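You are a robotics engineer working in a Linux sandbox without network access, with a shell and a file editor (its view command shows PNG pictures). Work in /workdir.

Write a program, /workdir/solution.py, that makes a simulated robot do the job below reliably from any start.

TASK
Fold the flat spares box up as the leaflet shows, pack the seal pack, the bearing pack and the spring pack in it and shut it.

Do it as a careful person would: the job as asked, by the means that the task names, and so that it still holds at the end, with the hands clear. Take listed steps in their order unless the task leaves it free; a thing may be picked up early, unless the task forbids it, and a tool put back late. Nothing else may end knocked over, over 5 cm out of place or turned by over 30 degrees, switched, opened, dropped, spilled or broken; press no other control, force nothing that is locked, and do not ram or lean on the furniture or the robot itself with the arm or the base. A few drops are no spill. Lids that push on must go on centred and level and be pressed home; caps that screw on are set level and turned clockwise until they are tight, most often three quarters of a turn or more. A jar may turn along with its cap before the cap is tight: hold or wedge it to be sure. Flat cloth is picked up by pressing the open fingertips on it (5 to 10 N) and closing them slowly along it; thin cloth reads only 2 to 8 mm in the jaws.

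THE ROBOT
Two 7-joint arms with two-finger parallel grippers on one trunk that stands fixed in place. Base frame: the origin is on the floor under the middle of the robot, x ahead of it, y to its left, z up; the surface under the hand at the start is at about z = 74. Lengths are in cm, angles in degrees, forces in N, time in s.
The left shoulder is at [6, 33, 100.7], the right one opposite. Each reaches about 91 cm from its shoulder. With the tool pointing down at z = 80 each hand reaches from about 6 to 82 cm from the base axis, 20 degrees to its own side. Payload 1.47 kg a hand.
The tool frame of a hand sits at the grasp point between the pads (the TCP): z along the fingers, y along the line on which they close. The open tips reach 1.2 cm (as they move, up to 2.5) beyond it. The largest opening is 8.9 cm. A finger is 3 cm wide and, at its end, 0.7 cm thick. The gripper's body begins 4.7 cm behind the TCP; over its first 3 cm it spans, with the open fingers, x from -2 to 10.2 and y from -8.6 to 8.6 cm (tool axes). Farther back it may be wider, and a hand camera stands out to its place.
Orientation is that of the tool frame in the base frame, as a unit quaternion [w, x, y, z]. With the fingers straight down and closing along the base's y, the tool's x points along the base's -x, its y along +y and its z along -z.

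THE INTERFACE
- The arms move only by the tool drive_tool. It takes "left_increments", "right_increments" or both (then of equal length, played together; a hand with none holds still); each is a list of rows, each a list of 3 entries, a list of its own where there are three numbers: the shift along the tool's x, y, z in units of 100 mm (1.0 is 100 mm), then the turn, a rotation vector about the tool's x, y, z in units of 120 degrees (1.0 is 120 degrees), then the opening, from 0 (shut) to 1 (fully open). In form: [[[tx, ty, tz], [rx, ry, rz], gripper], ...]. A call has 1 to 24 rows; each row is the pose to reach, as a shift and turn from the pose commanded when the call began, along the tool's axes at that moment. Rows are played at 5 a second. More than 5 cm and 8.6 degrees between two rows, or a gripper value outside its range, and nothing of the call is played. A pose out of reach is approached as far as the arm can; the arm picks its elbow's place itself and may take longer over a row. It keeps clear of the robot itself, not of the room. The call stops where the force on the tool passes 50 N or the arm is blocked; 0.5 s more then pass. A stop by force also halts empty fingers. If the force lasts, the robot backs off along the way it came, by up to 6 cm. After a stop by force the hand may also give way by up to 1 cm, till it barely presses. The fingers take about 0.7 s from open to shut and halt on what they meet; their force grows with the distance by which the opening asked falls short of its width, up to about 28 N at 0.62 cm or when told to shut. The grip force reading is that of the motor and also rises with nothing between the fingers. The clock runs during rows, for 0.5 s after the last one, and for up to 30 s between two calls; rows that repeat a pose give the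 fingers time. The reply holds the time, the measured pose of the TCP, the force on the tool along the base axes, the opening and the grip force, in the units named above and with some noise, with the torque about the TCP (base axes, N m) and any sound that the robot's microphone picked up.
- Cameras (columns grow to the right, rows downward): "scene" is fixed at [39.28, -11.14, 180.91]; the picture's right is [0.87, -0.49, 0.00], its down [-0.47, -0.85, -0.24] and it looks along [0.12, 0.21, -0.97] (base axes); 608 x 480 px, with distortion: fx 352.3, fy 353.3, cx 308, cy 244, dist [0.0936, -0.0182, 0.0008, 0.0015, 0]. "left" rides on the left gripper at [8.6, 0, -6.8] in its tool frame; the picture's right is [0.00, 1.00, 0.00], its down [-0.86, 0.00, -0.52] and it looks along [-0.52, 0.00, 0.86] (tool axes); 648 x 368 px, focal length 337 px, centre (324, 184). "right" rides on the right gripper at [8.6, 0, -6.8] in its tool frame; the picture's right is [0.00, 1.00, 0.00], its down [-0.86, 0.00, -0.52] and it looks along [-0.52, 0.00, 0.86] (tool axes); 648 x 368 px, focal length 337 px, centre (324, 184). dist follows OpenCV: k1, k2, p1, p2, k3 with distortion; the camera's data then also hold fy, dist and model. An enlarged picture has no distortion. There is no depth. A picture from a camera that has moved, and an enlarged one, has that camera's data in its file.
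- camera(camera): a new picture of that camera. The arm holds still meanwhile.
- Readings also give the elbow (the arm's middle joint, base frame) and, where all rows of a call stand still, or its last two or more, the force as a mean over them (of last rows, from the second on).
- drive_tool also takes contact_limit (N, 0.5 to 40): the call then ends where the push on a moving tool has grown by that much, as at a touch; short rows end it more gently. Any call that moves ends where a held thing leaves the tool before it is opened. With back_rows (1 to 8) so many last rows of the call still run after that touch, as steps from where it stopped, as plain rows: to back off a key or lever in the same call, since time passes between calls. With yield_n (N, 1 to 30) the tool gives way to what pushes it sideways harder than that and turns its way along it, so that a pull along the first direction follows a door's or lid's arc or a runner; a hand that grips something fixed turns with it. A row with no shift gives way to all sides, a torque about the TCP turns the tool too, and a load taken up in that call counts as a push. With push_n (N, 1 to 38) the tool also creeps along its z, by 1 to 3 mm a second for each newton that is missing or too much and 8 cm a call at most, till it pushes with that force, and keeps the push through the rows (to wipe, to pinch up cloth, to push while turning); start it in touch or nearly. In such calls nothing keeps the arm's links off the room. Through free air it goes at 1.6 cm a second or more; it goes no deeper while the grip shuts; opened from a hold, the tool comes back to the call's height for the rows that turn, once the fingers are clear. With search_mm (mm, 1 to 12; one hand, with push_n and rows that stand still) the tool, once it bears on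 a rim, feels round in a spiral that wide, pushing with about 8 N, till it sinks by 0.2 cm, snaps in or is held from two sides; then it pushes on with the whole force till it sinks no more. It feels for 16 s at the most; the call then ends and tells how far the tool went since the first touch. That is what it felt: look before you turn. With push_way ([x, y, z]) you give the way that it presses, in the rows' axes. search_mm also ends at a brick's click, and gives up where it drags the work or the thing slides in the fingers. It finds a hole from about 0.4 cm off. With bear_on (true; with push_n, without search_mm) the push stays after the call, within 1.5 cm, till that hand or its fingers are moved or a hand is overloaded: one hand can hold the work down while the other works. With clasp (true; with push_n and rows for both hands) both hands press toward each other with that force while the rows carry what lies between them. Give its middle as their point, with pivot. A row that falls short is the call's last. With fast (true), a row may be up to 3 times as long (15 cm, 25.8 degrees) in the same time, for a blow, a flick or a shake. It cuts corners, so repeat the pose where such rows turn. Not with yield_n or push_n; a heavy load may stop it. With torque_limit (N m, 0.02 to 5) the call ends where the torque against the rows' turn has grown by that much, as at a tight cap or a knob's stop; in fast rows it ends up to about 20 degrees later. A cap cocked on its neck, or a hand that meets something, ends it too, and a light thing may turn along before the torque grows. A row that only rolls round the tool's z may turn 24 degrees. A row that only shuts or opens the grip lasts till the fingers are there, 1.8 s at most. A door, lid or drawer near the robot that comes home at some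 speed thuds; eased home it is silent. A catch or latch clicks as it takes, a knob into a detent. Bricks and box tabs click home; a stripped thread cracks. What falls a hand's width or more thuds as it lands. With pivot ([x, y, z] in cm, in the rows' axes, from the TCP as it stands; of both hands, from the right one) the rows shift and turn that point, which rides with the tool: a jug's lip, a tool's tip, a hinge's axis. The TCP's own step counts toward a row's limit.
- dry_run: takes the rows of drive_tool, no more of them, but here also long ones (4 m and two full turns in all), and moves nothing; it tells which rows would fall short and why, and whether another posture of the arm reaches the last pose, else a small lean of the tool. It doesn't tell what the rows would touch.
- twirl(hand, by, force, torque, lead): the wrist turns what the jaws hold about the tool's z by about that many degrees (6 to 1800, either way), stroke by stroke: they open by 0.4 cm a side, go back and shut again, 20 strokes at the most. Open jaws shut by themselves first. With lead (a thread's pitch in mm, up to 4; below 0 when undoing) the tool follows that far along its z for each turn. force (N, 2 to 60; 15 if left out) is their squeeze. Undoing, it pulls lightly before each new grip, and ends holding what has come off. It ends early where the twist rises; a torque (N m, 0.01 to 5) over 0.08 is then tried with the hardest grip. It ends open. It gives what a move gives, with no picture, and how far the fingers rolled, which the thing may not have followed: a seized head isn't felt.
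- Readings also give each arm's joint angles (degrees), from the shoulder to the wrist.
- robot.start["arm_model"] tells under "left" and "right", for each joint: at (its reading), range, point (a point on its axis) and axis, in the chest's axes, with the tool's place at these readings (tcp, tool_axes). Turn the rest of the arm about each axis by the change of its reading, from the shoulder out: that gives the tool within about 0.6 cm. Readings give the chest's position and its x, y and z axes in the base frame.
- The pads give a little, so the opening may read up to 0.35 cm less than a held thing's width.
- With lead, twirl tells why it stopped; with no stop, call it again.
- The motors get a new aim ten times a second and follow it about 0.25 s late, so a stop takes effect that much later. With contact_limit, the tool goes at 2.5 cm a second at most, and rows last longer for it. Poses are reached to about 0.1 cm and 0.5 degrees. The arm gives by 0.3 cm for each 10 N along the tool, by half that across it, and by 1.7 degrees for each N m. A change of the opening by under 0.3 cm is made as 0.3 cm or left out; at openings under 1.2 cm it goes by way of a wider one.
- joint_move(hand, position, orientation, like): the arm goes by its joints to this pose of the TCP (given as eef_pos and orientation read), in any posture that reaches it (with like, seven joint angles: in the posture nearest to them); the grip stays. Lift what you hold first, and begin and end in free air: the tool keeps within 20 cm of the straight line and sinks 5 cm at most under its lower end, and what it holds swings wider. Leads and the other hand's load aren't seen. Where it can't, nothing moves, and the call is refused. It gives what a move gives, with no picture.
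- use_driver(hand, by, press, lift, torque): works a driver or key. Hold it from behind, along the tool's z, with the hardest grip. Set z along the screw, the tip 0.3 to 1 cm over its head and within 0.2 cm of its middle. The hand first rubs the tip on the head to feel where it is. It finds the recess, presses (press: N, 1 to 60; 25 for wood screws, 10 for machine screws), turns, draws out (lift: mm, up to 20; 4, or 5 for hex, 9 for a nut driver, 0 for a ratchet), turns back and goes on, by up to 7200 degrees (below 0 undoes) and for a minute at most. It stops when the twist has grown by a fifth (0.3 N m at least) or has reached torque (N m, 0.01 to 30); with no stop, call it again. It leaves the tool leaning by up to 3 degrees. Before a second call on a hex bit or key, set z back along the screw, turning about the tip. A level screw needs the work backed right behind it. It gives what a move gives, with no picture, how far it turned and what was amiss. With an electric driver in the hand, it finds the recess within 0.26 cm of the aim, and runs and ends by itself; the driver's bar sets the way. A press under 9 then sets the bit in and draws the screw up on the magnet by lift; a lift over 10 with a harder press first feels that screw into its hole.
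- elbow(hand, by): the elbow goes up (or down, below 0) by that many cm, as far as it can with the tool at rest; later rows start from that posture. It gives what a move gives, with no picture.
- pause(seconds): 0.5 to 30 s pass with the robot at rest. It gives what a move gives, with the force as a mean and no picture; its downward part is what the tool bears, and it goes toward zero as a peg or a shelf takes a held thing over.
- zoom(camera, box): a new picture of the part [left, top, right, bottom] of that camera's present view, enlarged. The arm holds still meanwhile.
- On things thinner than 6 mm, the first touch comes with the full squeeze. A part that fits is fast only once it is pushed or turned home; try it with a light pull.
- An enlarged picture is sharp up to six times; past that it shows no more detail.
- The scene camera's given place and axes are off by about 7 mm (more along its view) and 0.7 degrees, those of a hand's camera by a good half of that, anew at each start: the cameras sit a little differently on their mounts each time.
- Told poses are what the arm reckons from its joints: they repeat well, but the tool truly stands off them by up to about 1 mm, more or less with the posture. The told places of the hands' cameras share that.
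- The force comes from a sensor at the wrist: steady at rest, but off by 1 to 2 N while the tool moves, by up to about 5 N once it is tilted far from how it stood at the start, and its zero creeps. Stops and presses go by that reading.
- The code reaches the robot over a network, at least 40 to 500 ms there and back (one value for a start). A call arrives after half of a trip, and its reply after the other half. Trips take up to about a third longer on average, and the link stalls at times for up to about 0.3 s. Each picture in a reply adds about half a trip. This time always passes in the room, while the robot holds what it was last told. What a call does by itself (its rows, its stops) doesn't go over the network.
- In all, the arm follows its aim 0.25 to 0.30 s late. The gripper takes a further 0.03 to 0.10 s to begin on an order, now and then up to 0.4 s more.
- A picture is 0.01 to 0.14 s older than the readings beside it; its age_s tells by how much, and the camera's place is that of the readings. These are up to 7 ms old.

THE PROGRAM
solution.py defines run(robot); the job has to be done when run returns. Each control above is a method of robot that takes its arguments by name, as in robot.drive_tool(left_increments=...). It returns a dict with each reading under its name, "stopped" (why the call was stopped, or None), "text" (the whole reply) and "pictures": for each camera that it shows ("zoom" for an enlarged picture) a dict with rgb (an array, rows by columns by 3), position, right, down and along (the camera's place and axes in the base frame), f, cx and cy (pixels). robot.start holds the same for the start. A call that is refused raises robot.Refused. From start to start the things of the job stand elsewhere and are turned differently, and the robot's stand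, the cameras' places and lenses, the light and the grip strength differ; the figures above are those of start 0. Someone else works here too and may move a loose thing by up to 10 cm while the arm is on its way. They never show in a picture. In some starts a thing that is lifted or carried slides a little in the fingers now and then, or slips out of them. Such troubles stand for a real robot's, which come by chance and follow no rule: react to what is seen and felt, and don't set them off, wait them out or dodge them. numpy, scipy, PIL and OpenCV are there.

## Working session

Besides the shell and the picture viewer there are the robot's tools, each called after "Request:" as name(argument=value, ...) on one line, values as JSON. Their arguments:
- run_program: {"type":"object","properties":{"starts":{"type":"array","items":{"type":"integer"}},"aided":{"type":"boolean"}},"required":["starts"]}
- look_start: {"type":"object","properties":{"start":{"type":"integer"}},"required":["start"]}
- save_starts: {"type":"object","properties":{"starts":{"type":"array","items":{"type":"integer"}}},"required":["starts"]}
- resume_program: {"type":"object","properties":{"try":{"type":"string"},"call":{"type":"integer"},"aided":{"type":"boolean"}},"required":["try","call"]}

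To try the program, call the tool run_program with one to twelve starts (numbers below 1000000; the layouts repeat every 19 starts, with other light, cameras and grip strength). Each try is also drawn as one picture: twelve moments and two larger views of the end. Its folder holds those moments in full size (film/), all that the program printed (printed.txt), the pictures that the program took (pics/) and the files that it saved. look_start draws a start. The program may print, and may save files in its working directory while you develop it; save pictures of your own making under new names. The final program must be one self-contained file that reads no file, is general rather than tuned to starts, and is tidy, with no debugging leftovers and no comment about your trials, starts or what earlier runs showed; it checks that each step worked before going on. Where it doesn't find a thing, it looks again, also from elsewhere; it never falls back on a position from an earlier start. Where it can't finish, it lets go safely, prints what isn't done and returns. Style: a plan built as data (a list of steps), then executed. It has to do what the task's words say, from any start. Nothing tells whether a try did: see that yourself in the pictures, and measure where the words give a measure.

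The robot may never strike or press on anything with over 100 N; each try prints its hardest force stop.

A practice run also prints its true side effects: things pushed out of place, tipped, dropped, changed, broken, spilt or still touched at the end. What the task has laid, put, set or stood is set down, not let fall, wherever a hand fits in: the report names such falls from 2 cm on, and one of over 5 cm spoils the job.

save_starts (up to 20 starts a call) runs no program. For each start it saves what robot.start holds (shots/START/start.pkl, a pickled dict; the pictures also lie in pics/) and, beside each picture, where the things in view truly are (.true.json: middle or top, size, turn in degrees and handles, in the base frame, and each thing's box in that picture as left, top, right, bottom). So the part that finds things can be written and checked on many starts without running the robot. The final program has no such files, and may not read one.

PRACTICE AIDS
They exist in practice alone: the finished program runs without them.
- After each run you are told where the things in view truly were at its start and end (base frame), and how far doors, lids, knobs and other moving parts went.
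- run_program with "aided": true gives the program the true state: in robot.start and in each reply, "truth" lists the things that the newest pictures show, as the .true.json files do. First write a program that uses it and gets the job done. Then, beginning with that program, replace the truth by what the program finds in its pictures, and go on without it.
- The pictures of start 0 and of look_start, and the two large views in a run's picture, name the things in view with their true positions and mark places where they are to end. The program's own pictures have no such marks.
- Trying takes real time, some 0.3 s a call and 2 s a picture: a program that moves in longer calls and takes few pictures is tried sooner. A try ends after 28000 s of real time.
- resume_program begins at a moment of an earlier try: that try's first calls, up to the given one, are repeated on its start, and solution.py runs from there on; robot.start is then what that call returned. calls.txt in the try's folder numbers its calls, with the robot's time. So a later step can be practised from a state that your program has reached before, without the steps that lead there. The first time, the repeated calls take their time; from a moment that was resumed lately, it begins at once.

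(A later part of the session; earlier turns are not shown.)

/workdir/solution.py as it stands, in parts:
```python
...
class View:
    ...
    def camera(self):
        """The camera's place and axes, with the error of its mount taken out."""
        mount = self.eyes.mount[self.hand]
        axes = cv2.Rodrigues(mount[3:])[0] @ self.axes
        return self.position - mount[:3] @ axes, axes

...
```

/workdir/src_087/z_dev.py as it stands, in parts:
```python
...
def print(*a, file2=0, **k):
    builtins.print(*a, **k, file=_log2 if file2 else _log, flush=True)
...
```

```bash
cd /workdir/runs; for r in 236 237 249; do echo == $r; sed -n 1,130p 087_start$r/calls.txt | awk '{printf "%s:%s:%s  ", $1,$2,substr($4,1,3)}'; echo; done
```

```text
== 236
1:5.3:joi  2:7.5:joi  3:8.6:dri  4:8.8:cam  5:9.0:cam  6:10.5:dri  7:10.6:cam  8:10.8:cam  9:17.1:dri  10:17.2:cam  11:18.6:dri  12:20.3:dri  13:21.9:dri  14:23.2:dri  15:24.2:dri  16:25.7:dri  17:27.1:dri  18:31.0:dri  19:31.1:cam  20:32.5:dri  21:34.1:dri  22:36.0:dri  23:37.4:dri  24:38.5:dri  25:39.9:dri  26:41.4:dri  27:43.2:dri  28:44.7:dri  29:45.7:dri  30:47.8:dri  31:47.9:cam  32:48.0:cam  33:49.5:dri  34:49.6:cam  35:49.8:cam  36:54.4:dri  37:55.8:dri  38:57.0:dri  39:60.5:dri  40:61.7:dri  41:63.7:dri  42:63.8:cam  43:64.0:cam  44:66.3:dri  45:67.8:dri  46:69.0:dri  47:72.5:dri  48:73.5:dri  49:75.6:dri  50:75.7:cam  51:75.8:cam  52:78.6:dri  53:80.1:dri  54:81.3:dri  55:84.7:dri  56:85.9:dri  57:88.2:dri  58:88.3:cam  59:88.5:cam  60:91.2:dri  61:92.7:dri  62:94.0:dri  63:97.6:dri  64:98.8:dri  65:101.0:dri  66:101.1:cam  67:101.2:cam  68:104.0:dri  69:105.5:dri  70:106.7:dri  71:110.2:dri  72:111.4:dri  73:113.8:dri  74:113.8:cam  75:114.0:cam  76:116.9:dri  77:118.3:dri  78:119.5:dri  79:123.1:dri  80:124.3:dri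  81:126.5:dri  82:126.6:cam  83:126.8:cam  84:129.6:dri  85:131.0:dri  86:132.2:dri  87:133.5:dri  88:134.8:dri  89:136.2:dri  90:137.7:dri  91:138.9:dri  92:140.3:dri  93:141.8:dri  94:144.2:dri  95:145.8:joi  96:145.8:cam  97:146.0:cam  98:148.8:dri  99:150.2:dri  100:151.5:dri  101:154.9:dri  102:156.0:dri  103:158.2:dri  104:158.3:cam  105:158.4:cam  106:161.2:dri  107:162.6:dri  108:163.9:dri  109:167.3:dri  110:168.4:dri  111:170.6:dri  112:170.7:cam  113:170.8:cam  114:173.2:dri  115:174.6:dri  116:175.9:dri  117:179.3:dri  118:180.4:dri  119:182.4:dri  120:182.5:cam  121:182.7:cam  122:185.3:dri  123:185.5:cam  124:185.6:cam  125:187.1:dri  126:187.2:cam  127:187.5:cam  128:191.3:dri  129:191.3:cam  130:191.5:cam  
== 237
1:5.5:joi  2:10.9:joi  3:12.3:dri  4:12.5:cam  5:12.8:cam  6:14.5:dri  7:14.8:cam  8:15.1:cam  9:20.3:dri  10:20.6:cam  11:22.1:dri  12:23.8:dri  13:25.8:dri  14:27.6:dri  15:28.8:dri  16:30.3:dri  17:31.8:dri  18:33.4:dri  19:34.9:dri  20:36.1:dri  21:38.0:dri  22:38.2:cam  23:38.6:cam  24:40.2:dri  25:40.4:cam  26:40.8:cam  27:45.1:dri  28:46.6:dri  29:47.9:dri  30:51.5:dri  31:52.8:dri  32:55.0:dri  33:55.3:cam  34:55.6:cam  35:58.6:dri  36:60.1:dri  37:61.6:dri  38:65.2:dri  39:66.5:dri  40:68.8:dri  41:69.0:cam  42:69.3:cam  43:72.4:dri  44:73.9:dri  45:75.3:dri  46:78.8:dri  47:80.2:dri  48:82.5:dri  49:82.8:cam  50:83.1:cam  51:86.1:dri  52:87.6:dri  53:88.9:dri  54:92.5:dri  55:93.7:dri  56:96.0:dri  57:96.2:cam  58:96.5:cam  59:99.6:dri  60:101.1:dri  61:102.4:dri  62:103.7:dri  63:105.1:dri  64:106.6:dri  65:108.2:dri  66:109.5:dri  67:111.1:dri  68:112.6:dri  69:115.2:dri  70:115.4:cam  71:115.8:cam  72:118.7:dri  73:120.2:dri  74:121.5:dri  75:125.0:dri  76:126.2:dri  77:128.5:dri  78:128.7:cam  79:129.0:cam  80:132.0:dri  81:133.5:dri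  82:134.9:dri  83:138.4:dri  84:139.7:dri  85:142.0:dri  86:142.2:cam  87:142.6:cam  88:145.4:dri  89:147.0:dri  90:148.3:dri  91:151.9:dri  92:153.2:dri  93:155.6:dri  94:155.7:cam  95:156.1:cam  96:158.9:dri  97:160.4:dri  98:161.8:dri  99:165.3:dri  100:166.5:dri  101:168.6:dri  102:168.8:cam  103:169.2:cam  104:171.7:dri  105:173.2:dri  106:174.5:dri  107:178.1:dri  108:179.2:dri  109:181.4:dri  110:181.6:cam  111:181.9:cam  112:184.7:dri  113:184.9:cam  114:185.2:cam  115:186.9:dri  116:187.1:cam  117:187.4:cam  118:191.7:dri  119:191.8:cam  120:192.2:cam  121:195.8:dri  122:196.0:cam  123:196.3:cam  124:198.8:dri  125:199.0:cam  126:199.3:cam  127:201.2:dri  128:201.4:cam  129:201.8:cam  130:204.2:dri  
== 249
1:5.5:joi  2:11.1:joi  3:12.4:dri  4:12.5:cam  5:12.8:cam  6:14.3:dri  7:14.5:cam  8:14.7:cam  9:22.4:dri  10:24.5:dri  11:24.6:cam  12:26.0:dri  13:27.7:dri  14:29.6:dri  15:31.7:dri  16:32.7:dri  17:34.2:dri  18:35.7:dri  19:39.6:dri  20:39.7:cam  21:41.1:dri  22:42.8:dri  23:44.4:dri  24:47.1:dri  25:48.2:dri  26:49.6:dri  27:51.1:dri  28:52.6:dri  29:54.0:dri  30:55.1:dri  31:59.2:dri  32:59.3:cam  33:59.5:cam  34:61.1:dri  35:61.2:cam  36:61.5:cam  37:65.9:dri  38:67.3:dri  39:68.6:dri  40:70.5:dri  41:71.8:dri  42:73.3:dri  43:74.7:dri  44:76.0:dri  45:77.4:dri  46:78.9:dri  47:80.9:dri  48:81.1:cam  49:81.3:cam  50:83.9:dri  51:85.4:dri  52:86.7:dri  53:90.2:dri  54:91.4:dri  55:93.4:dri  56:93.6:cam  57:93.8:cam  58:96.7:dri  59:98.2:dri  60:99.5:dri  61:103.0:dri  62:104.8:dri  63:107.0:dri  64:107.1:cam  65:107.4:cam  66:110.2:dri  67:111.6:dri  68:112.9:dri  69:116.3:dri  70:117.5:dri  71:119.9:dri  72:120.1:cam  73:120.3:cam  74:123.1:dri  75:124.6:dri  76:125.8:dri  77:129.3:dri  78:130.4:dri  79:132.8:dri  80:133.0:cam  81:133.2:cam  82:135.9:dri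  83:137.4:dri  84:138.7:dri  85:142.1:dri  86:143.2:dri  87:145.4:dri  88:145.6:cam  89:145.8:cam  90:148.5:dri  91:148.6:cam  92:148.8:cam  93:151.2:dri  94:151.3:cam  95:151.6:cam  96:155.3:dri  97:155.5:cam  98:155.7:cam  99:159.4:dri  100:159.5:cam  101:159.7:cam  102:162.1:dri  103:162.2:cam  104:162.4:cam  105:164.2:dri  106:164.3:cam  107:164.5:cam  108:166.4:dri  109:168.9:dri  110:171.9:dri  111:174.3:dri  112:174.5:cam  113:174.7:cam  114:176.3:dri  115:178.2:dri  116:179.1:dri  117:180.8:dri  118:182.6:dri  119:186.5:dri  120:188.8:dri  121:191.4:dri  122:193.5:dri  123:193.6:cam  124:193.9:cam  125:196.3:dri  126:200.4:dri  127:216.1:pau  128:218.6:dri  129:220.4:dri  130:220.6:cam  
```

```bash
cd /workdir; cat > src/peek2.py <<'EOF'
import numpy as np
def run(robot):
    s = robot.start
    print({k: s[k] for k in s if k not in ('pictures', 'truth', 'arm_model', 'text')})
    for cam in ('scene', 'left', 'right'):
        r = robot.camera(camera=cam)
    print([(t['name'].replace('flat spares box', ''), round(t['now'], 1)) for t in r.get('truth') or [] if 'now' in t and abs(t['now']) > 0.5],
              [(t['centre'], t['yaw']) for t in r.get('truth') or [] if t['name'] == 'flat spares box'])
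EOF
cp src/peek2.py solution.py
```

```text
(no output)
```

Request:
resume_program(try="087_start249", call=40, aided=true)

```text
start 249: the program ran to its end; ended at 71 s after 3 calls; force stops 1, the hardest at 50 N; side effects: sb box is still touched; picture: runs/088_start249/film.png
truly, at the start (base frame, cm): flat spares box middle [58.1, 18.1, 74.1], turned 168.0 degrees; seal pack middle [44.3, 39.5, 74.9], turned -139.0 degrees; flat spares box inside top [58.1, 18.0, 74.3], turned 168.0 degrees; bearing pack middle [44.6, -15.8, 74.9], turned -55.0 degrees; spring pack middle [43.3, -27.5, 74.9], turned -7.0 degrees; flat spares box right front ear middle [47.8, 29.6, 74.1], turned to -0.0 degrees (shut 90.0, open 0.0); flat spares box lid flap middle [52.8, -6.3, 74.1], turned to 0.0 degrees (shut 90.0, open 0.0); flat spares box right side middle [45.8, 20.8, 74.1], turned to 0.0 degrees (shut 90.0, open 0.0); flat spares box lid middle [54.5, 1.4, 74.1], turned to -0.0 degrees (shut 90.0, open 0.0); flat spares box right lid wing middle [43.2, 3.5, 74.1], turned to 0.0 degrees (shut 90.0, open 0.0); flat spares box wall top middle [60.6, 29.4, 74.1], turned to -0.0 degrees (shut 90.0, open 0.0); flat spares box front wall middle [60.0, 26.7, 74.1], turned to -0.0 degrees (shut 90.0, open 0.0); flat spares box inner wall middle [61.1, 32.0, 74.1], turned to -0.0 degrees (shut 90.0, open 0.0); flat spares box right back ear middle [44.0, 12.2, 74.1], turned to 0.0 degrees (shut 90.0, open 0.0); flat spares box left lid wing middle [65.6, -1.3, 74.1], turned to 0.0 degrees (shut 90.0, open 0.0); flat spares box back wall middle [56.2, 9.5, 74.1], turned to -0.0 degrees (shut 90.0, open 0.0)
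truly, at the end (base frame, cm): flat spares box middle [56.6, 12.1, 74.2], turned 167.0 degrees; flat spares box inside top [56.6, 11.9, 74.3], turned 167.0 degrees; flat spares box lid flap middle [50.9, -12.3, 74.1], turned to 0.0 degrees (shut 90.0, open 0.0); flat spares box front wall middle [58.6, 20.7, 74.2], turned to 0.1 degrees (shut 90.0, open 0.0); flat spares box lid middle [52.7, -4.6, 74.1], turned to -0.0 degrees (shut 90.0, open 0.0); flat spares box wall top middle [59.2, 23.3, 74.2], turned to 0.0 degrees (shut 90.0, open 0.0); flat spares box right front ear middle [46.4, 23.7, 74.2], turned to 0.1 degrees (shut 90.0, open 0.0); flat spares box right side middle [44.3, 14.9, 74.2], turned to 0.1 degrees (shut 90.0, open 0.0); flat spares box inner wall middle [59.8, 25.9, 74.2], turned to 0.0 degrees (shut 90.0, open 0.0); flat spares box left lid wing middle [63.8, -7.5, 74.2], turned to 0.0 degrees (shut 90.0, open 0.0); flat spares box back wall middle [54.6, 3.5, 74.2], turned to -0.0 degrees (shut 90.0, open 0.0); flat spares box right lid wing middle [41.5, -2.3, 74.2], turned to 0.0 degrees (shut 90.0, open 0.0); flat spares box right back ear middle [42.4, 6.4, 74.2], turned to 0.2 degrees (shut 90.0, open 0.0); flat spares box left front ear middle [70.9, 18.0, 74.2], turned to 0.0 degrees (shut 90.0, open 0.0); flat spares box left side middle [68.8, 9.2, 74.2], turned to 0.1 degrees (shut 90.0, open 0.0); flat spares box left back ear middle [66.8, 0.7, 74.2], turned to 0.1 degrees (shut 90.0, open 0.0)
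truly, parts that move: flat spares box right front ear turns from 90 (shut) to 0 (open) degrees: -0 at the start, -0 to 0.1 on the way, 0.1 at the end; flat spares box lid flap turns from 90 (shut) to 0 (open) degrees: 0 at the start, 0 to 0 on the way, 0 at the end; flat spares box right side turns from 90 (shut) to 0 (open) degrees: 0 at the start, 0 to 0.1 on the way, 0.1 at the end; flat spares box lid turns from 90 (shut) to 0 (open) degrees: -0 at the start, -0 to -0 on the way, -0 at the end; flat spares box right lid wing turns from 90 (shut) to 0 (open) degrees: 0 at the start, 0 to 0 on the way, 0 at the end; flat spares box wall top turns from 90 (shut) to 0 (open) degrees: -0 at the start, -0 to -0 on the way, 0 at the end; flat spares box front wall turns from 90 (shut) to 0 (open) degrees: -0 at the start, -0 to 0.1 on the way, 0.1 at the end; flat spares box inner wall turns from 90 (shut) to 0 (open) degrees: -0 at the start, -0 to -0 on the way, 0 at the end
{'stopped': 'stopped in row 7 (left hand): the force on the tool passed its limit at 50 N (the readings are from after the stop); the commanded pose is now the measured one', 't': 70.5, 'left_eef_pos': [53.63, 17.76, 76.64], 'left_orientation': [-0.001, 0.866, 0.5, 0.0], 'left_ft_force': [-0.3, 0.1, 2.2], 'left_torque': [0.06, 0.06, 0.01], 'left_finger_gap': 0.0, 'left_grasp_force': 21.7, 'left_joint angles': [11.3, 24.3, 6.4, 121.6, -4.6, 34.5, 81.0], 'left_elbow': [22.4, 29.1, 125.2], 'right_eef_pos': [53.64, -11.4, 76.72], 'right_orientation': [-0.002, 0.866, -0.499, 0.001], 'right_ft_force': [-0.6, -0.2, 1.8], 'right_torque': [0.03, -0.01, 0.01], 'right_finger_gap': 0.0, 'right_grasp_force': 20.1, 'right_joint angles': [15.9, 27.6, 8.8, 116.2, -6.9, 36.5, 89.1], 'right_elbow': [23.3, -27.3, 124.31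], "left joints allow a turn about the tool's z of": [290.0, -140.0], "right joints allow a turn about the tool's z of": [130.0, -300.0], 'chest position': [-0.02, -0.04, 100.71], 'chest axes': [[1.0, -0.0002, 0.0002], [0.0002, 1.0, 0.0002], [-0.0002, -0.0002, 1.0]], 'stops so far': '1, the hardest at 50 N', 'stopped in row 7 (left hand)': 'the force on the tool passed its limit at 50 N (the readings are from after the stop); the commanded pose is now the measured one'}
[] [([56.6, 12.1, 74.2], 167.0)]
```

Request:
resume_program(try="087_start249", call=39, aided=true)

```text
start 249: the program ran to its end; ended at 69 s after 3 calls; force stops 0; side effects: sb box front is still touched; sb box lid is still touched; picture: runs/089_start249/film.png
truly, at the start (base frame, cm): flat spares box middle [58.1, 18.1, 74.1], turned 168.0 degrees; seal pack middle [44.3, 39.5, 74.9], turned -139.0 degrees; flat spares box inside top [58.1, 18.0, 74.3], turned 168.0 degrees; bearing pack middle [44.6, -15.8, 74.9], turned -55.0 degrees; spring pack middle [43.3, -27.5, 74.9], turned -7.0 degrees; flat spares box right front ear middle [47.8, 29.6, 74.1], turned to -0.0 degrees (shut 90.0, open 0.0); flat spares box lid flap middle [52.8, -6.3, 74.1], turned to 0.0 degrees (shut 90.0, open 0.0); flat spares box right side middle [45.8, 20.8, 74.1], turned to 0.0 degrees (shut 90.0, open 0.0); flat spares box lid middle [54.5, 1.4, 74.1], turned to -0.0 degrees (shut 90.0, open 0.0); flat spares box right lid wing middle [43.2, 3.5, 74.1], turned to 0.0 degrees (shut 90.0, open 0.0); flat spares box wall top middle [60.6, 29.4, 74.1], turned to -0.0 degrees (shut 90.0, open 0.0); flat spares box front wall middle [60.0, 26.7, 74.1], turned to -0.0 degrees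 (shut 90.0, open 0.0); flat spares box inner wall middle [61.1, 32.0, 74.1], turned to -0.0 degrees (shut 90.0, open 0.0); flat spares box right back ear middle [44.0, 12.2, 74.1], turned to 0.0 degrees (shut 90.0, open 0.0); flat spares box left lid wing middle [65.6, -1.3, 74.1], turned to 0.0 degrees (shut 90.0, open 0.0); flat spares box back wall middle [56.2, 9.5, 74.1], turned to -0.0 degrees (shut 90.0, open 0.0)
truly, at the end (base frame, cm): flat spares box middle [58.1, 18.1, 74.2], turned 168.0 degrees; flat spares box inside top [58.1, 18.0, 74.3], turned 168.0 degrees; bearing pack middle [55.9, -36.5, 74.9], turned -54.0 degrees; flat spares box front wall middle [60.0, 26.7, 74.1], turned to -0.0 degrees (shut 90.0, open 0.0); flat spares box wall top middle [60.6, 29.4, 74.1], turned to 0.0 degrees (shut 90.0, open 0.0); flat spares box lid middle [54.5, 1.4, 74.1], turned to 0.0 degrees (shut 90.0, open 0.0); flat spares box inner wall middle [61.1, 32.0, 74.2], turned to 0.0 degrees (shut 90.0, open 0.0); flat spares box lid flap middle [52.8, -6.3, 74.1], turned to 0.0 degrees (shut 90.0, open 0.0); flat spares box left lid wing middle [65.6, -1.3, 74.1], turned to 0.0 degrees (shut 90.0, open 0.0); flat spares box right front ear middle [47.8, 29.6, 74.1], turned to 0.0 degrees (shut 90.0, open 0.0); flat spares box back wall middle [56.2, 9.5, 74.2], turned to -0.0 degrees (shut 90.0, open 0.0); flat spares box right side middle [45.8, 20.8, 74.2], turned to -0.0 degrees (shut 90.0, open 0.0); flat spares box left back ear middle [68.5, 6.9, 74.2], turned to 0.0 degrees (shut 90.0, open 0.0); flat spares box left front ear middle [72.3, 24.2, 74.1], turned to 0.0 degrees (shut 90.0, open 0.0); flat spares box right lid wing middle [43.2, 3.5,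 74.1], turned to 0.0 degrees (shut 90.0, open 0.0); flat spares box left side middle [70.4, 15.5, 74.2], turned to 0.0 degrees (shut 90.0, open 0.0)
truly, parts that move: flat spares box right front ear turns from 90 (shut) to 0 (open) degrees: -0 at the start, -0 to -0 on the way, 0 at the end; flat spares box lid flap turns from 90 (shut) to 0 (open) degrees: 0 at the start, 0 to 0 on the way, 0 at the end; flat spares box right side turns from 90 (shut) to 0 (open) degrees: 0 at the start, 0 to 0 on the way, -0 at the end; flat spares box lid turns from 90 (shut) to 0 (open) degrees: -0 at the start, -0 to -0 on the way, 0 at the end; flat spares box right lid wing turns from 90 (shut) to 0 (open) degrees: 0 at the start, 0 to 0 on the way, 0 at the end; flat spares box wall top turns from 90 (shut) to 0 (open) degrees: -0 at the start, -0 to -0 on the way, 0 at the end; flat spares box front wall turns from 90 (shut) to 0 (open) degrees: -0 at the start, -0 to -0 on the way, -0 at the end; flat spares box inner wall turns from 90 (shut) to 0 (open) degrees: -0 at the start, -0 to -0 on the way, 0 at the end
{'stopped': None, 't': 68.6, 'left_eef_pos': [57.47, 26.96, 76.63], 'left_orientation': [0.0, 0.866, 0.501, -0.001], 'left_ft_force': [-0.1, -0.2, 2.1], 'left_mean force': [-0.16, -0.05, 1.08], 'left_torque': [0.05, 0.02, 0.0], 'left_finger_gap': 0.0, 'left_grasp_force': 22.1, 'left_joint angles': [1.8, 26.9, 4.9, 117.2, -3.6, 36.2, 69.3], 'left_elbow': [23.91, 31.99, 124.5], 'right_eef_pos': [57.5, -1.97, 76.71], 'right_orientation': [-0.001, 0.866, -0.5, 0.001], 'right_ft_force': [-1.6, -0.9, 3.9], 'right_mean force': [-0.68, -0.4, 1.73], 'right_torque': [-0.01, -0.01, 0.0], 'right_finger_gap': 0.0, 'right_grasp_force': 22.3, 'right_joint angles': [23.0, 40.0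, 9.5, 95.0, -8.5, 45.6, 96.3], 'right_elbow': [26.61, -23.3, 119.78], "left joints allow a turn about the tool's z of": [280.0, -150.0], "right joints allow a turn about the tool's z of": [110.0, -300.0], 'chest position': [-0.01, -0.01, 100.71], 'chest axes': [[1.0, 0.0, 0.0001], [0.0, 1.0, 0.0], [-0.0001, 0.0, 1.0]]}
[] [([58.1, 18.1, 74.2], 168.0)]
```

```bash
cd /workdir; cp solution_087.py solution.py
```

```text
(no output)
```

```bash
cd /workdir; cat > src/peek2.py <<'EOF'
import numpy as np
def run(robot):
    s = robot.start
    print({k: s[k] for k in s if 'eef' in k or 'force' in k or 'orient' in k or 'angles' in k})
    for cam in ('scene', 'left', 'right'):
        r = robot.camera(camera=cam)
EOF
cp src/peek2.py solution.py; sed -n 1,110p src/b_model.py
```

```text
# ---------------------------------------------------------------- the box

CARD = 0.28
Panel = namedtuple('Panel', 'parent hinge outward outline')


def box_panels():
    """Each panel of the flat box: what it hangs on, a point of its crease, the way it lies from there, its outline."""
    def both(half):
        return half + [(-x, y) for x, y in half[::-1]]

    panels = {
        'base': Panel(None, (0, 0), (0, 1), both([(10.15, -6.43), (10.15, 6.4)])),
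        'front wall': Panel('base', (0, -6.43), (0, -1), both([(10.25, -11.22), (10.25, -6.43)])),
        'wall top': Panel('front wall', (0, -11.22), (0, -1), both([(9.9, -11.86), (9.9, -11.22)])),
        'inner wall': Panel('wall top', (0, -11.86), (0, -1),
                            both([(3.4, -16.38), (3.5, -16.7), (6.5, -16.7), (6.6, -16.38), (9.68, -16.38),
                                  (9.86, -11.86)])),
        'back wall': Panel('base', (0, 6.4), (0, 1), both([(10.2, 6.4), (10.2, 11.2)])),
        'lid': Panel('back wall', (0, 11.2), (0, 1), both([(9.78, 11.2), (9.78, 23.01)])),
        'flap': Panel('lid', (0, 23.01), (0, 1), both([(9.15, 23.01), (8.1, 26.9)])),
    }
    wing = [(9.7, 11.75), (10.5, 12.0), (11.38, 12.68), (12.64, 14.17), (13.6, 16.2), (13.6, 20.8), (9.7, 22.3)]
    side = [(10.15, -6.06), (14.9, -6.06), (14.9, 6.06), (10.15, 6.06)]
    for hand, s in SIDE.items():
        panels[f'{hand} side'] = Panel('base', (s * 10.15, 0), (s, 0), [(s * x, y) for x, y in side])
        panels[f'{hand} wing'] = Panel('lid', (s * 9.7, 17), (s, 0), [(s * x, y) for x, y in wing])
        for end, t, tip in (('front', -1, 12.0), ('back', 1, 11.67)):
            ear = [(10.45, 6.06), (14.71, 6.06), (14.71, tip - 1.95), (13.68, tip), (10.45, tip)]
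            panels[f'{hand} {end} ear'] = Panel(f'{hand} side', (s * 12, t * 6.06), (0, t),
                                                [(s * x, t * y) for x, y in ear])
    return panels


class Solid:
    """A thing made of hinged slabs, with sample points along their rims."""

    def __init__(self, panels, thickness):
        self.panels, self.thickness = panels, thickness
        self.hinges = [name for name, panel in panels.items() if panel.parent]
        self.corners, self.rims = {}, {}
        for name, panel in panels.items():
            outline = np.array(panel.outline, float)
            low, high = (np.c_[outline, np.full(len(outline), z)] for z in (0, thickness))
            self.corners[name] = np.vstack([low, high])
            edges = [edge for face in (low, high) for edge in zip(face, np.roll(face, -1, 0))] + list(zip(low, high))
            rim = []
            for a, b in edges:
                n = int(np.linalg.norm(b - a) / 0.6)
                rim += [np.r_[a + (b - a) * (k + 0.5) / n, unit(b - a)] for k in range(n)]
            self.rims[name] = np.array(rim)
        self.owner = np.concatenate([[name] * len(rim) for name, rim in self.rims.items()])
        self.swings = {hinge: np.array([hinge in self.chain(name) for name in self.owner]) for hinge in self.hinges}

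    def chain(self, name):
        return [name] + self.chain(self.panels[name].parent) if name else []

    def placed(self, frame, angles):
        """For each panel its turn and shift into the base frame, and a point and the axis of its crease."""
        out = {None: (frame.R, frame.origin)}
        for name, panel in self.panels.items():
            R, t = out[panel.parent][:2]
            point, axis = np.array([*panel.hinge, CARD / 2]), np.array([panel.outward[1], -panel.outward[0], 0.0])
            T = cv2.Rodrigues(axis * math.radians(angles.get(name, 0.0)))[0]
            out[name] = (R @ T, t + R @ (point - T @ point), t + R @ point, R @ axis)
        del out[None]
        return out

    def slabs(self, placed):
        return [self.corners[name] @ R.T + t for name, (R, t, _, _) in placed.items()]

    def rim(self, placed):
        points = np.vstack([self.rims[name][:, :3] @ R.T + t for name, (R, t, _, _) in placed.items()])
        tangents = np.vstack([self.rims[name][:, 3:] @ R.T for name, (R, _, _, _) in placed.items()])
        return points, tangents


BOX = Solid(box_panels(), CARD)
Pack = namedtuple('Pack', 'width length period colour slot')
PACK_HEIGHT = 1.8
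PACKS = {'seal pack': Pack(4.6, 7.0, 180, 'green', (5.7, 0.3)),
         'bearing pack': Pack(4.8, 4.8, 90, 'blue', (0.3, 0.3)),
         'spring pack': Pack(4.0, 7.5, 180, 'yellow', (-6.0, 0.3))}


def pack_solid(pack):
    x, y = pack.width / 2, pack.length / 2
    return Solid({'pack': Panel(None, (0, 0), (0, 1), [(-x, -y), (x, -y), (x, y), (-x, y)])}, PACK_HEIGHT)


PACK_SOLIDS = {name: pack_solid(pack) for name, pack in PACKS.items()}
```

Request:
resume_program(try="087_start237", call=62)

```text
start 237: the program ran to its end; ended at 105 s after 3 calls; force stops 1, the hardest at 50 N; side effects: sb box front is still touched; picture: runs/090_start237/film.png
truly, at the start (base frame, cm): flat spares box middle [52.1, -8.7, 74.1], turned -75.0 degrees; seal pack middle [57.2, 34.2, 74.9], turned -180.0 degrees; flat spares box inside top [52.3, -8.6, 74.3], turned -75.0 degrees; bearing pack middle [69.6, -31.3, 74.9], turned -63.0 degrees; spring pack middle [49.2, -31.5, 74.9], turned 35.0 degrees; flat spares box left side middle [48.8, 3.4, 74.1], turned to 0.0 degrees (shut 90.0, open 0.0); flat spares box left front ear middle [40.1, 1.0, 74.1], turned to -0.0 degrees (shut 90.0, open 0.0); flat spares box left back ear middle [57.3, 5.7, 74.1], turned to 0.0 degrees (shut 90.0, open 0.0); flat spares box right front ear middle [46.7, -23.2, 74.1], turned to -0.0 degrees (shut 90.0, open 0.0); flat spares box left lid wing middle [65.9, 7.0, 74.1], turned to 0.0 degrees (shut 90.0, open 0.0); flat spares box front wall middle [43.6, -11.0, 74.1], turned to -0.0 degrees (shut 90.0, open 0.0); flat spares box inner wall middle [38.4, -12.4, 74.1], turned to -0.0 degrees (shut 90.0, open 0.0); flat spares box wall top middle [40.9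, -11.7, 74.1], turned to -0.0 degrees (shut 90.0, open 0.0); flat spares box back wall middle [60.6, -6.4, 74.1], turned to -0.0 degrees (shut 90.0, open 0.0); flat spares box right side middle [55.4, -20.8, 74.1], turned to 0.0 degrees (shut 90.0, open 0.0); flat spares box lid middle [68.6, -4.2, 74.1], turned to -0.0 degrees (shut 90.0, open 0.0)
truly, at the end (base frame, cm): flat spares box middle [47.5, -14.6, 74.2], turned 7.0 degrees; seal pack middle [57.2, 34.2, 74.9], turned -180.0 degrees; flat spares box inside top [47.5, -14.5, 74.3], turned 7.0 degrees; bearing pack middle [69.6, -31.3, 74.9], turned -63.0 degrees; flat spares box right lid wing middle [56.6, 4.1, 74.2], turned to 0.0 degrees (shut 90.0, open 0.0); flat spares box front wall middle [48.7, -23.4, 74.2], turned to -0.0 degrees (shut 90.0, open 0.0); flat spares box left front ear middle [36.2, -25.2, 74.2], turned to 0.0 degrees (shut 90.0, open 0.0); flat spares box lid middle [45.3, 2.3, 74.1], turned to 0.0 degrees (shut 90.0, open 0.0); flat spares box wall top middle [49.0, -26.1, 74.2], turned to 0.1 degrees (shut 90.0, open 0.0); flat spares box left side middle [35.1, -16.3, 74.2], turned to 0.0 degrees (shut 90.0, open 0.0); flat spares box lid flap middle [44.3, 10.1, 74.2], turned to 0.0 degrees (shut 90.0, open 0.0); flat spares box inner wall middle [49.4, -28.8, 74.2], turned to 0.0 degrees (shut 90.0, open 0.0); flat spares box right back ear middle [58.8, -4.3, 74.2], turned to 0.1 degrees (shut 90.0, open 0.0); flat spares box back wall middle [46.4, -5.9, 74.2], turned to -0.0 degrees (shut 90.0, open 0.0); flat spares box left back ear middle [33.9, -7.6, 74.2], turned to 0.0 degrees (shut 90.0, open 0.0); flat spares box left lid wing middle [33.9, 1.1, 74.2], turned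 to 0.0 degrees (shut 90.0, open 0.0)
truly, parts that move: flat spares box left side turns from 90 (shut) to 0 (open) degrees: 0 at the start, 0 to 0 on the way, 0 at the end; flat spares box left front ear turns from 90 (shut) to 0 (open) degrees: -0 at the start, -0 to -0 on the way, 0 at the end; flat spares box left back ear turns from 90 (shut) to 0 (open) degrees: 0 at the start, 0 to 0 on the way, 0 at the end; flat spares box right front ear turns from 90 (shut) to 0 (open) degrees: -0 at the start, -0 to -0 on the way, 0 at the end; flat spares box left lid wing turns from 90 (shut) to 0 (open) degrees: 0 at the start, 0 to 0 on the way, 0 at the end; flat spares box front wall turns from 90 (shut) to 0 (open) degrees: -0 at the start, -0 to -0 on the way, -0 at the end; flat spares box inner wall turns from 90 (shut) to 0 (open) degrees: -0 at the start, -0 to -0 on the way, 0 at the end; flat spares box wall top turns from 90 (shut) to 0 (open) degrees: -0 at the start, -0 to 0.1 on the way, 0.1 at the end
{'left_eef_pos': [52.14, 5.32, 76.72], 'left_orientation': [0.003, 0.938, 0.348, 0.001], 'left_ft_force': [-0.5, 0.6, 2.0], 'left_grasp_force': 21.9, 'left_joint angles': [40.6, 29.9, -10.2, 112.5, 8.4, 38.0, 65.8], 'right_eef_pos': [42.33, -21.88, 76.77], 'right_orientation': [0.002, 0.766, -0.643, -0.002], 'right_ft_force': [0.1, 0.5, -0.3], 'right_grasp_force': 22.9, 'right_joint angles': [-10.2, 8.1, 26.0, 147.4, -8.0, 25.9, 102.9]}
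```

Request:
resume_program(try="087_start236", call=87)

```text
start 236: the program ran to its end; ended at 134 s after 3 calls; force stops 1, the hardest at 50 N; side effects: none; picture: runs/091_start236/film.png
truly, at the start (base frame, cm): flat spares box middle [58.6, -14.8, 74.1], turned -88.0 degrees; seal pack middle [49.6, 36.9, 74.9], turned -170.0 degrees; flat spares box inside top [58.8, -14.8, 74.3], turned -88.0 degrees; bearing pack middle [48.6, -35.7, 74.9], turned -99.0 degrees; spring pack middle [75.6, -33.5, 74.9], turned -133.0 degrees; flat spares box right front ear middle [50.1, -27.6, 74.1], turned to -0.0 degrees (shut 90.0, open 0.0); flat spares box left front ear middle [49.2, -2.6, 74.1], turned to -0.0 degrees (shut 90.0, open 0.0); flat spares box inner wall middle [44.4, -15.3, 74.1], turned to -0.0 degrees (shut 90.0, open 0.0); flat spares box right side middle [59.0, -27.3, 74.1], turned to 0.0 degrees (shut 90.0, open 0.0); flat spares box wall top middle [47.0, -15.2, 74.1], turned to -0.0 degrees (shut 90.0, open 0.0); flat spares box front wall middle [49.8, -15.1, 74.1], turned to -0.0 degrees (shut 90.0, open 0.0); flat spares box left side middle [58.2, -2.2, 74.1], turned to 0.0 degrees (shut 90.0, open 0.0); flat spares box right back ear middle [67.8, -27.0, 74.1], turned to 0.0 degrees (shut 90.0, open 0.0); flat spares box left back ear middle [66.9, -1.9, 74.1], turned to 0.0 degrees (shut 90.0, open 0.0); flat spares box back wall middle [67.4, -14.5, 74.1], turned to -0.0 degrees (shut 90.0, open 0.0)
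truly, at the end (base frame, cm): flat spares box middle [46.0, -14.8, 74.2], turned 22.0 degrees; seal pack middle [49.6, 36.9, 74.9], turned -170.0 degrees; flat spares box inside top [46.0, -14.6, 74.3], turned 22.0 degrees; bearing pack middle [48.6, -38.4, 74.9], turned -99.0 degrees; spring pack middle [71.4, -35.7, 74.9], turned -133.0 degrees; flat spares box right lid wing middle [50.3, 5.6, 74.1], turned to 0.0 degrees (shut 90.0, open 0.0); flat spares box left front ear middle [37.6, -27.8, 74.2], turned to 0.0 degrees (shut 90.0, open 0.0); flat spares box left side middle [34.3, -19.4, 74.2], turned to 0.0 degrees (shut 90.0, open 0.0); flat spares box right back ear middle [54.5, -2.0, 74.2], turned to 0.1 degrees (shut 90.0, open 0.0); flat spares box front wall middle [49.3, -23.0, 74.1], turned to 0.0 degrees (shut 90.0, open 0.0); flat spares box wall top middle [50.3, -25.6, 74.2], turned to 0.1 degrees (shut 90.0, open 0.0); flat spares box lid middle [39.7, 1.1, 74.1], turned to 0.0 degrees (shut 90.0, open 0.0); flat spares box inner wall middle [51.3, -28.1, 74.2], turned to 0.0 degrees (shut 90.0, open 0.0); flat spares box back wall middle [42.8, -6.6, 74.2], turned to -0.0 degrees (shut 90.0, open 0.0); flat spares box lid flap middle [36.8, 8.4, 74.2], turned to 0.0 degrees (shut 90.0, open 0.0); flat spares box left back ear middle [31.1, -11.2, 74.2], turned to 0.0 degrees (shut 90.0, open 0.0)
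truly, parts that move: flat spares box right front ear turns from 90 (shut) to 0 (open) degrees: -0 at the start, -0 to -0 on the way, 0 at the end; flat spares box left front ear turns from 90 (shut) to 0 (open) degrees: -0 at the start, -0 to -0 on the way, 0 at the end; flat spares box inner wall turns from 90 (shut) to 0 (open) degrees: -0 at the start, -0 to -0 on the way, 0 at the end; flat spares box right side turns from 90 (shut) to 0 (open) degrees: 0 at the start, 0 to 0 on the way, 0 at the end; flat spares box wall top turns from 90 (shut) to 0 (open) degrees: -0 at the start, -0 to 0.1 on the way, 0.1 at the end; flat spares box front wall turns from 90 (shut) to 0 (open) degrees: -0 at the start, -0 to -0 on the way, 0 at the end; flat spares box left side turns from 90 (shut) to 0 (open) degrees: 0 at the start, 0 to 0 on the way, 0 at the end; flat spares box right back ear turns from 90 (shut) to 0 (open) degrees: 0 at the start, 0 to 0.1 on the way, 0.1 at the end
{'left_eef_pos': [50.13, 4.73, 76.75], 'left_orientation': [0.0, 0.935, 0.353, 0.0], 'left_ft_force': [-0.9, 0.8, 1.5], 'left_grasp_force': 21.3, 'left_joint angles': [41.9, 27.9, -9.6, 115.8, 7.6, 36.9, 68.8], 'right_eef_pos': [40.88, -22.56, 76.75], 'right_orientation': [-0.002, 0.774, -0.633, 0.0], 'right_ft_force': [-0.2, 0.5, 0.3], 'right_grasp_force': 21.9, 'right_joint angles': [-17.5, 5.7, 32.8, 151.0, -7.3, 24.2, 100.5]}
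```

```bash
cd /workdir; cp solution_087.py solution.py
```

```text
(no output)
```

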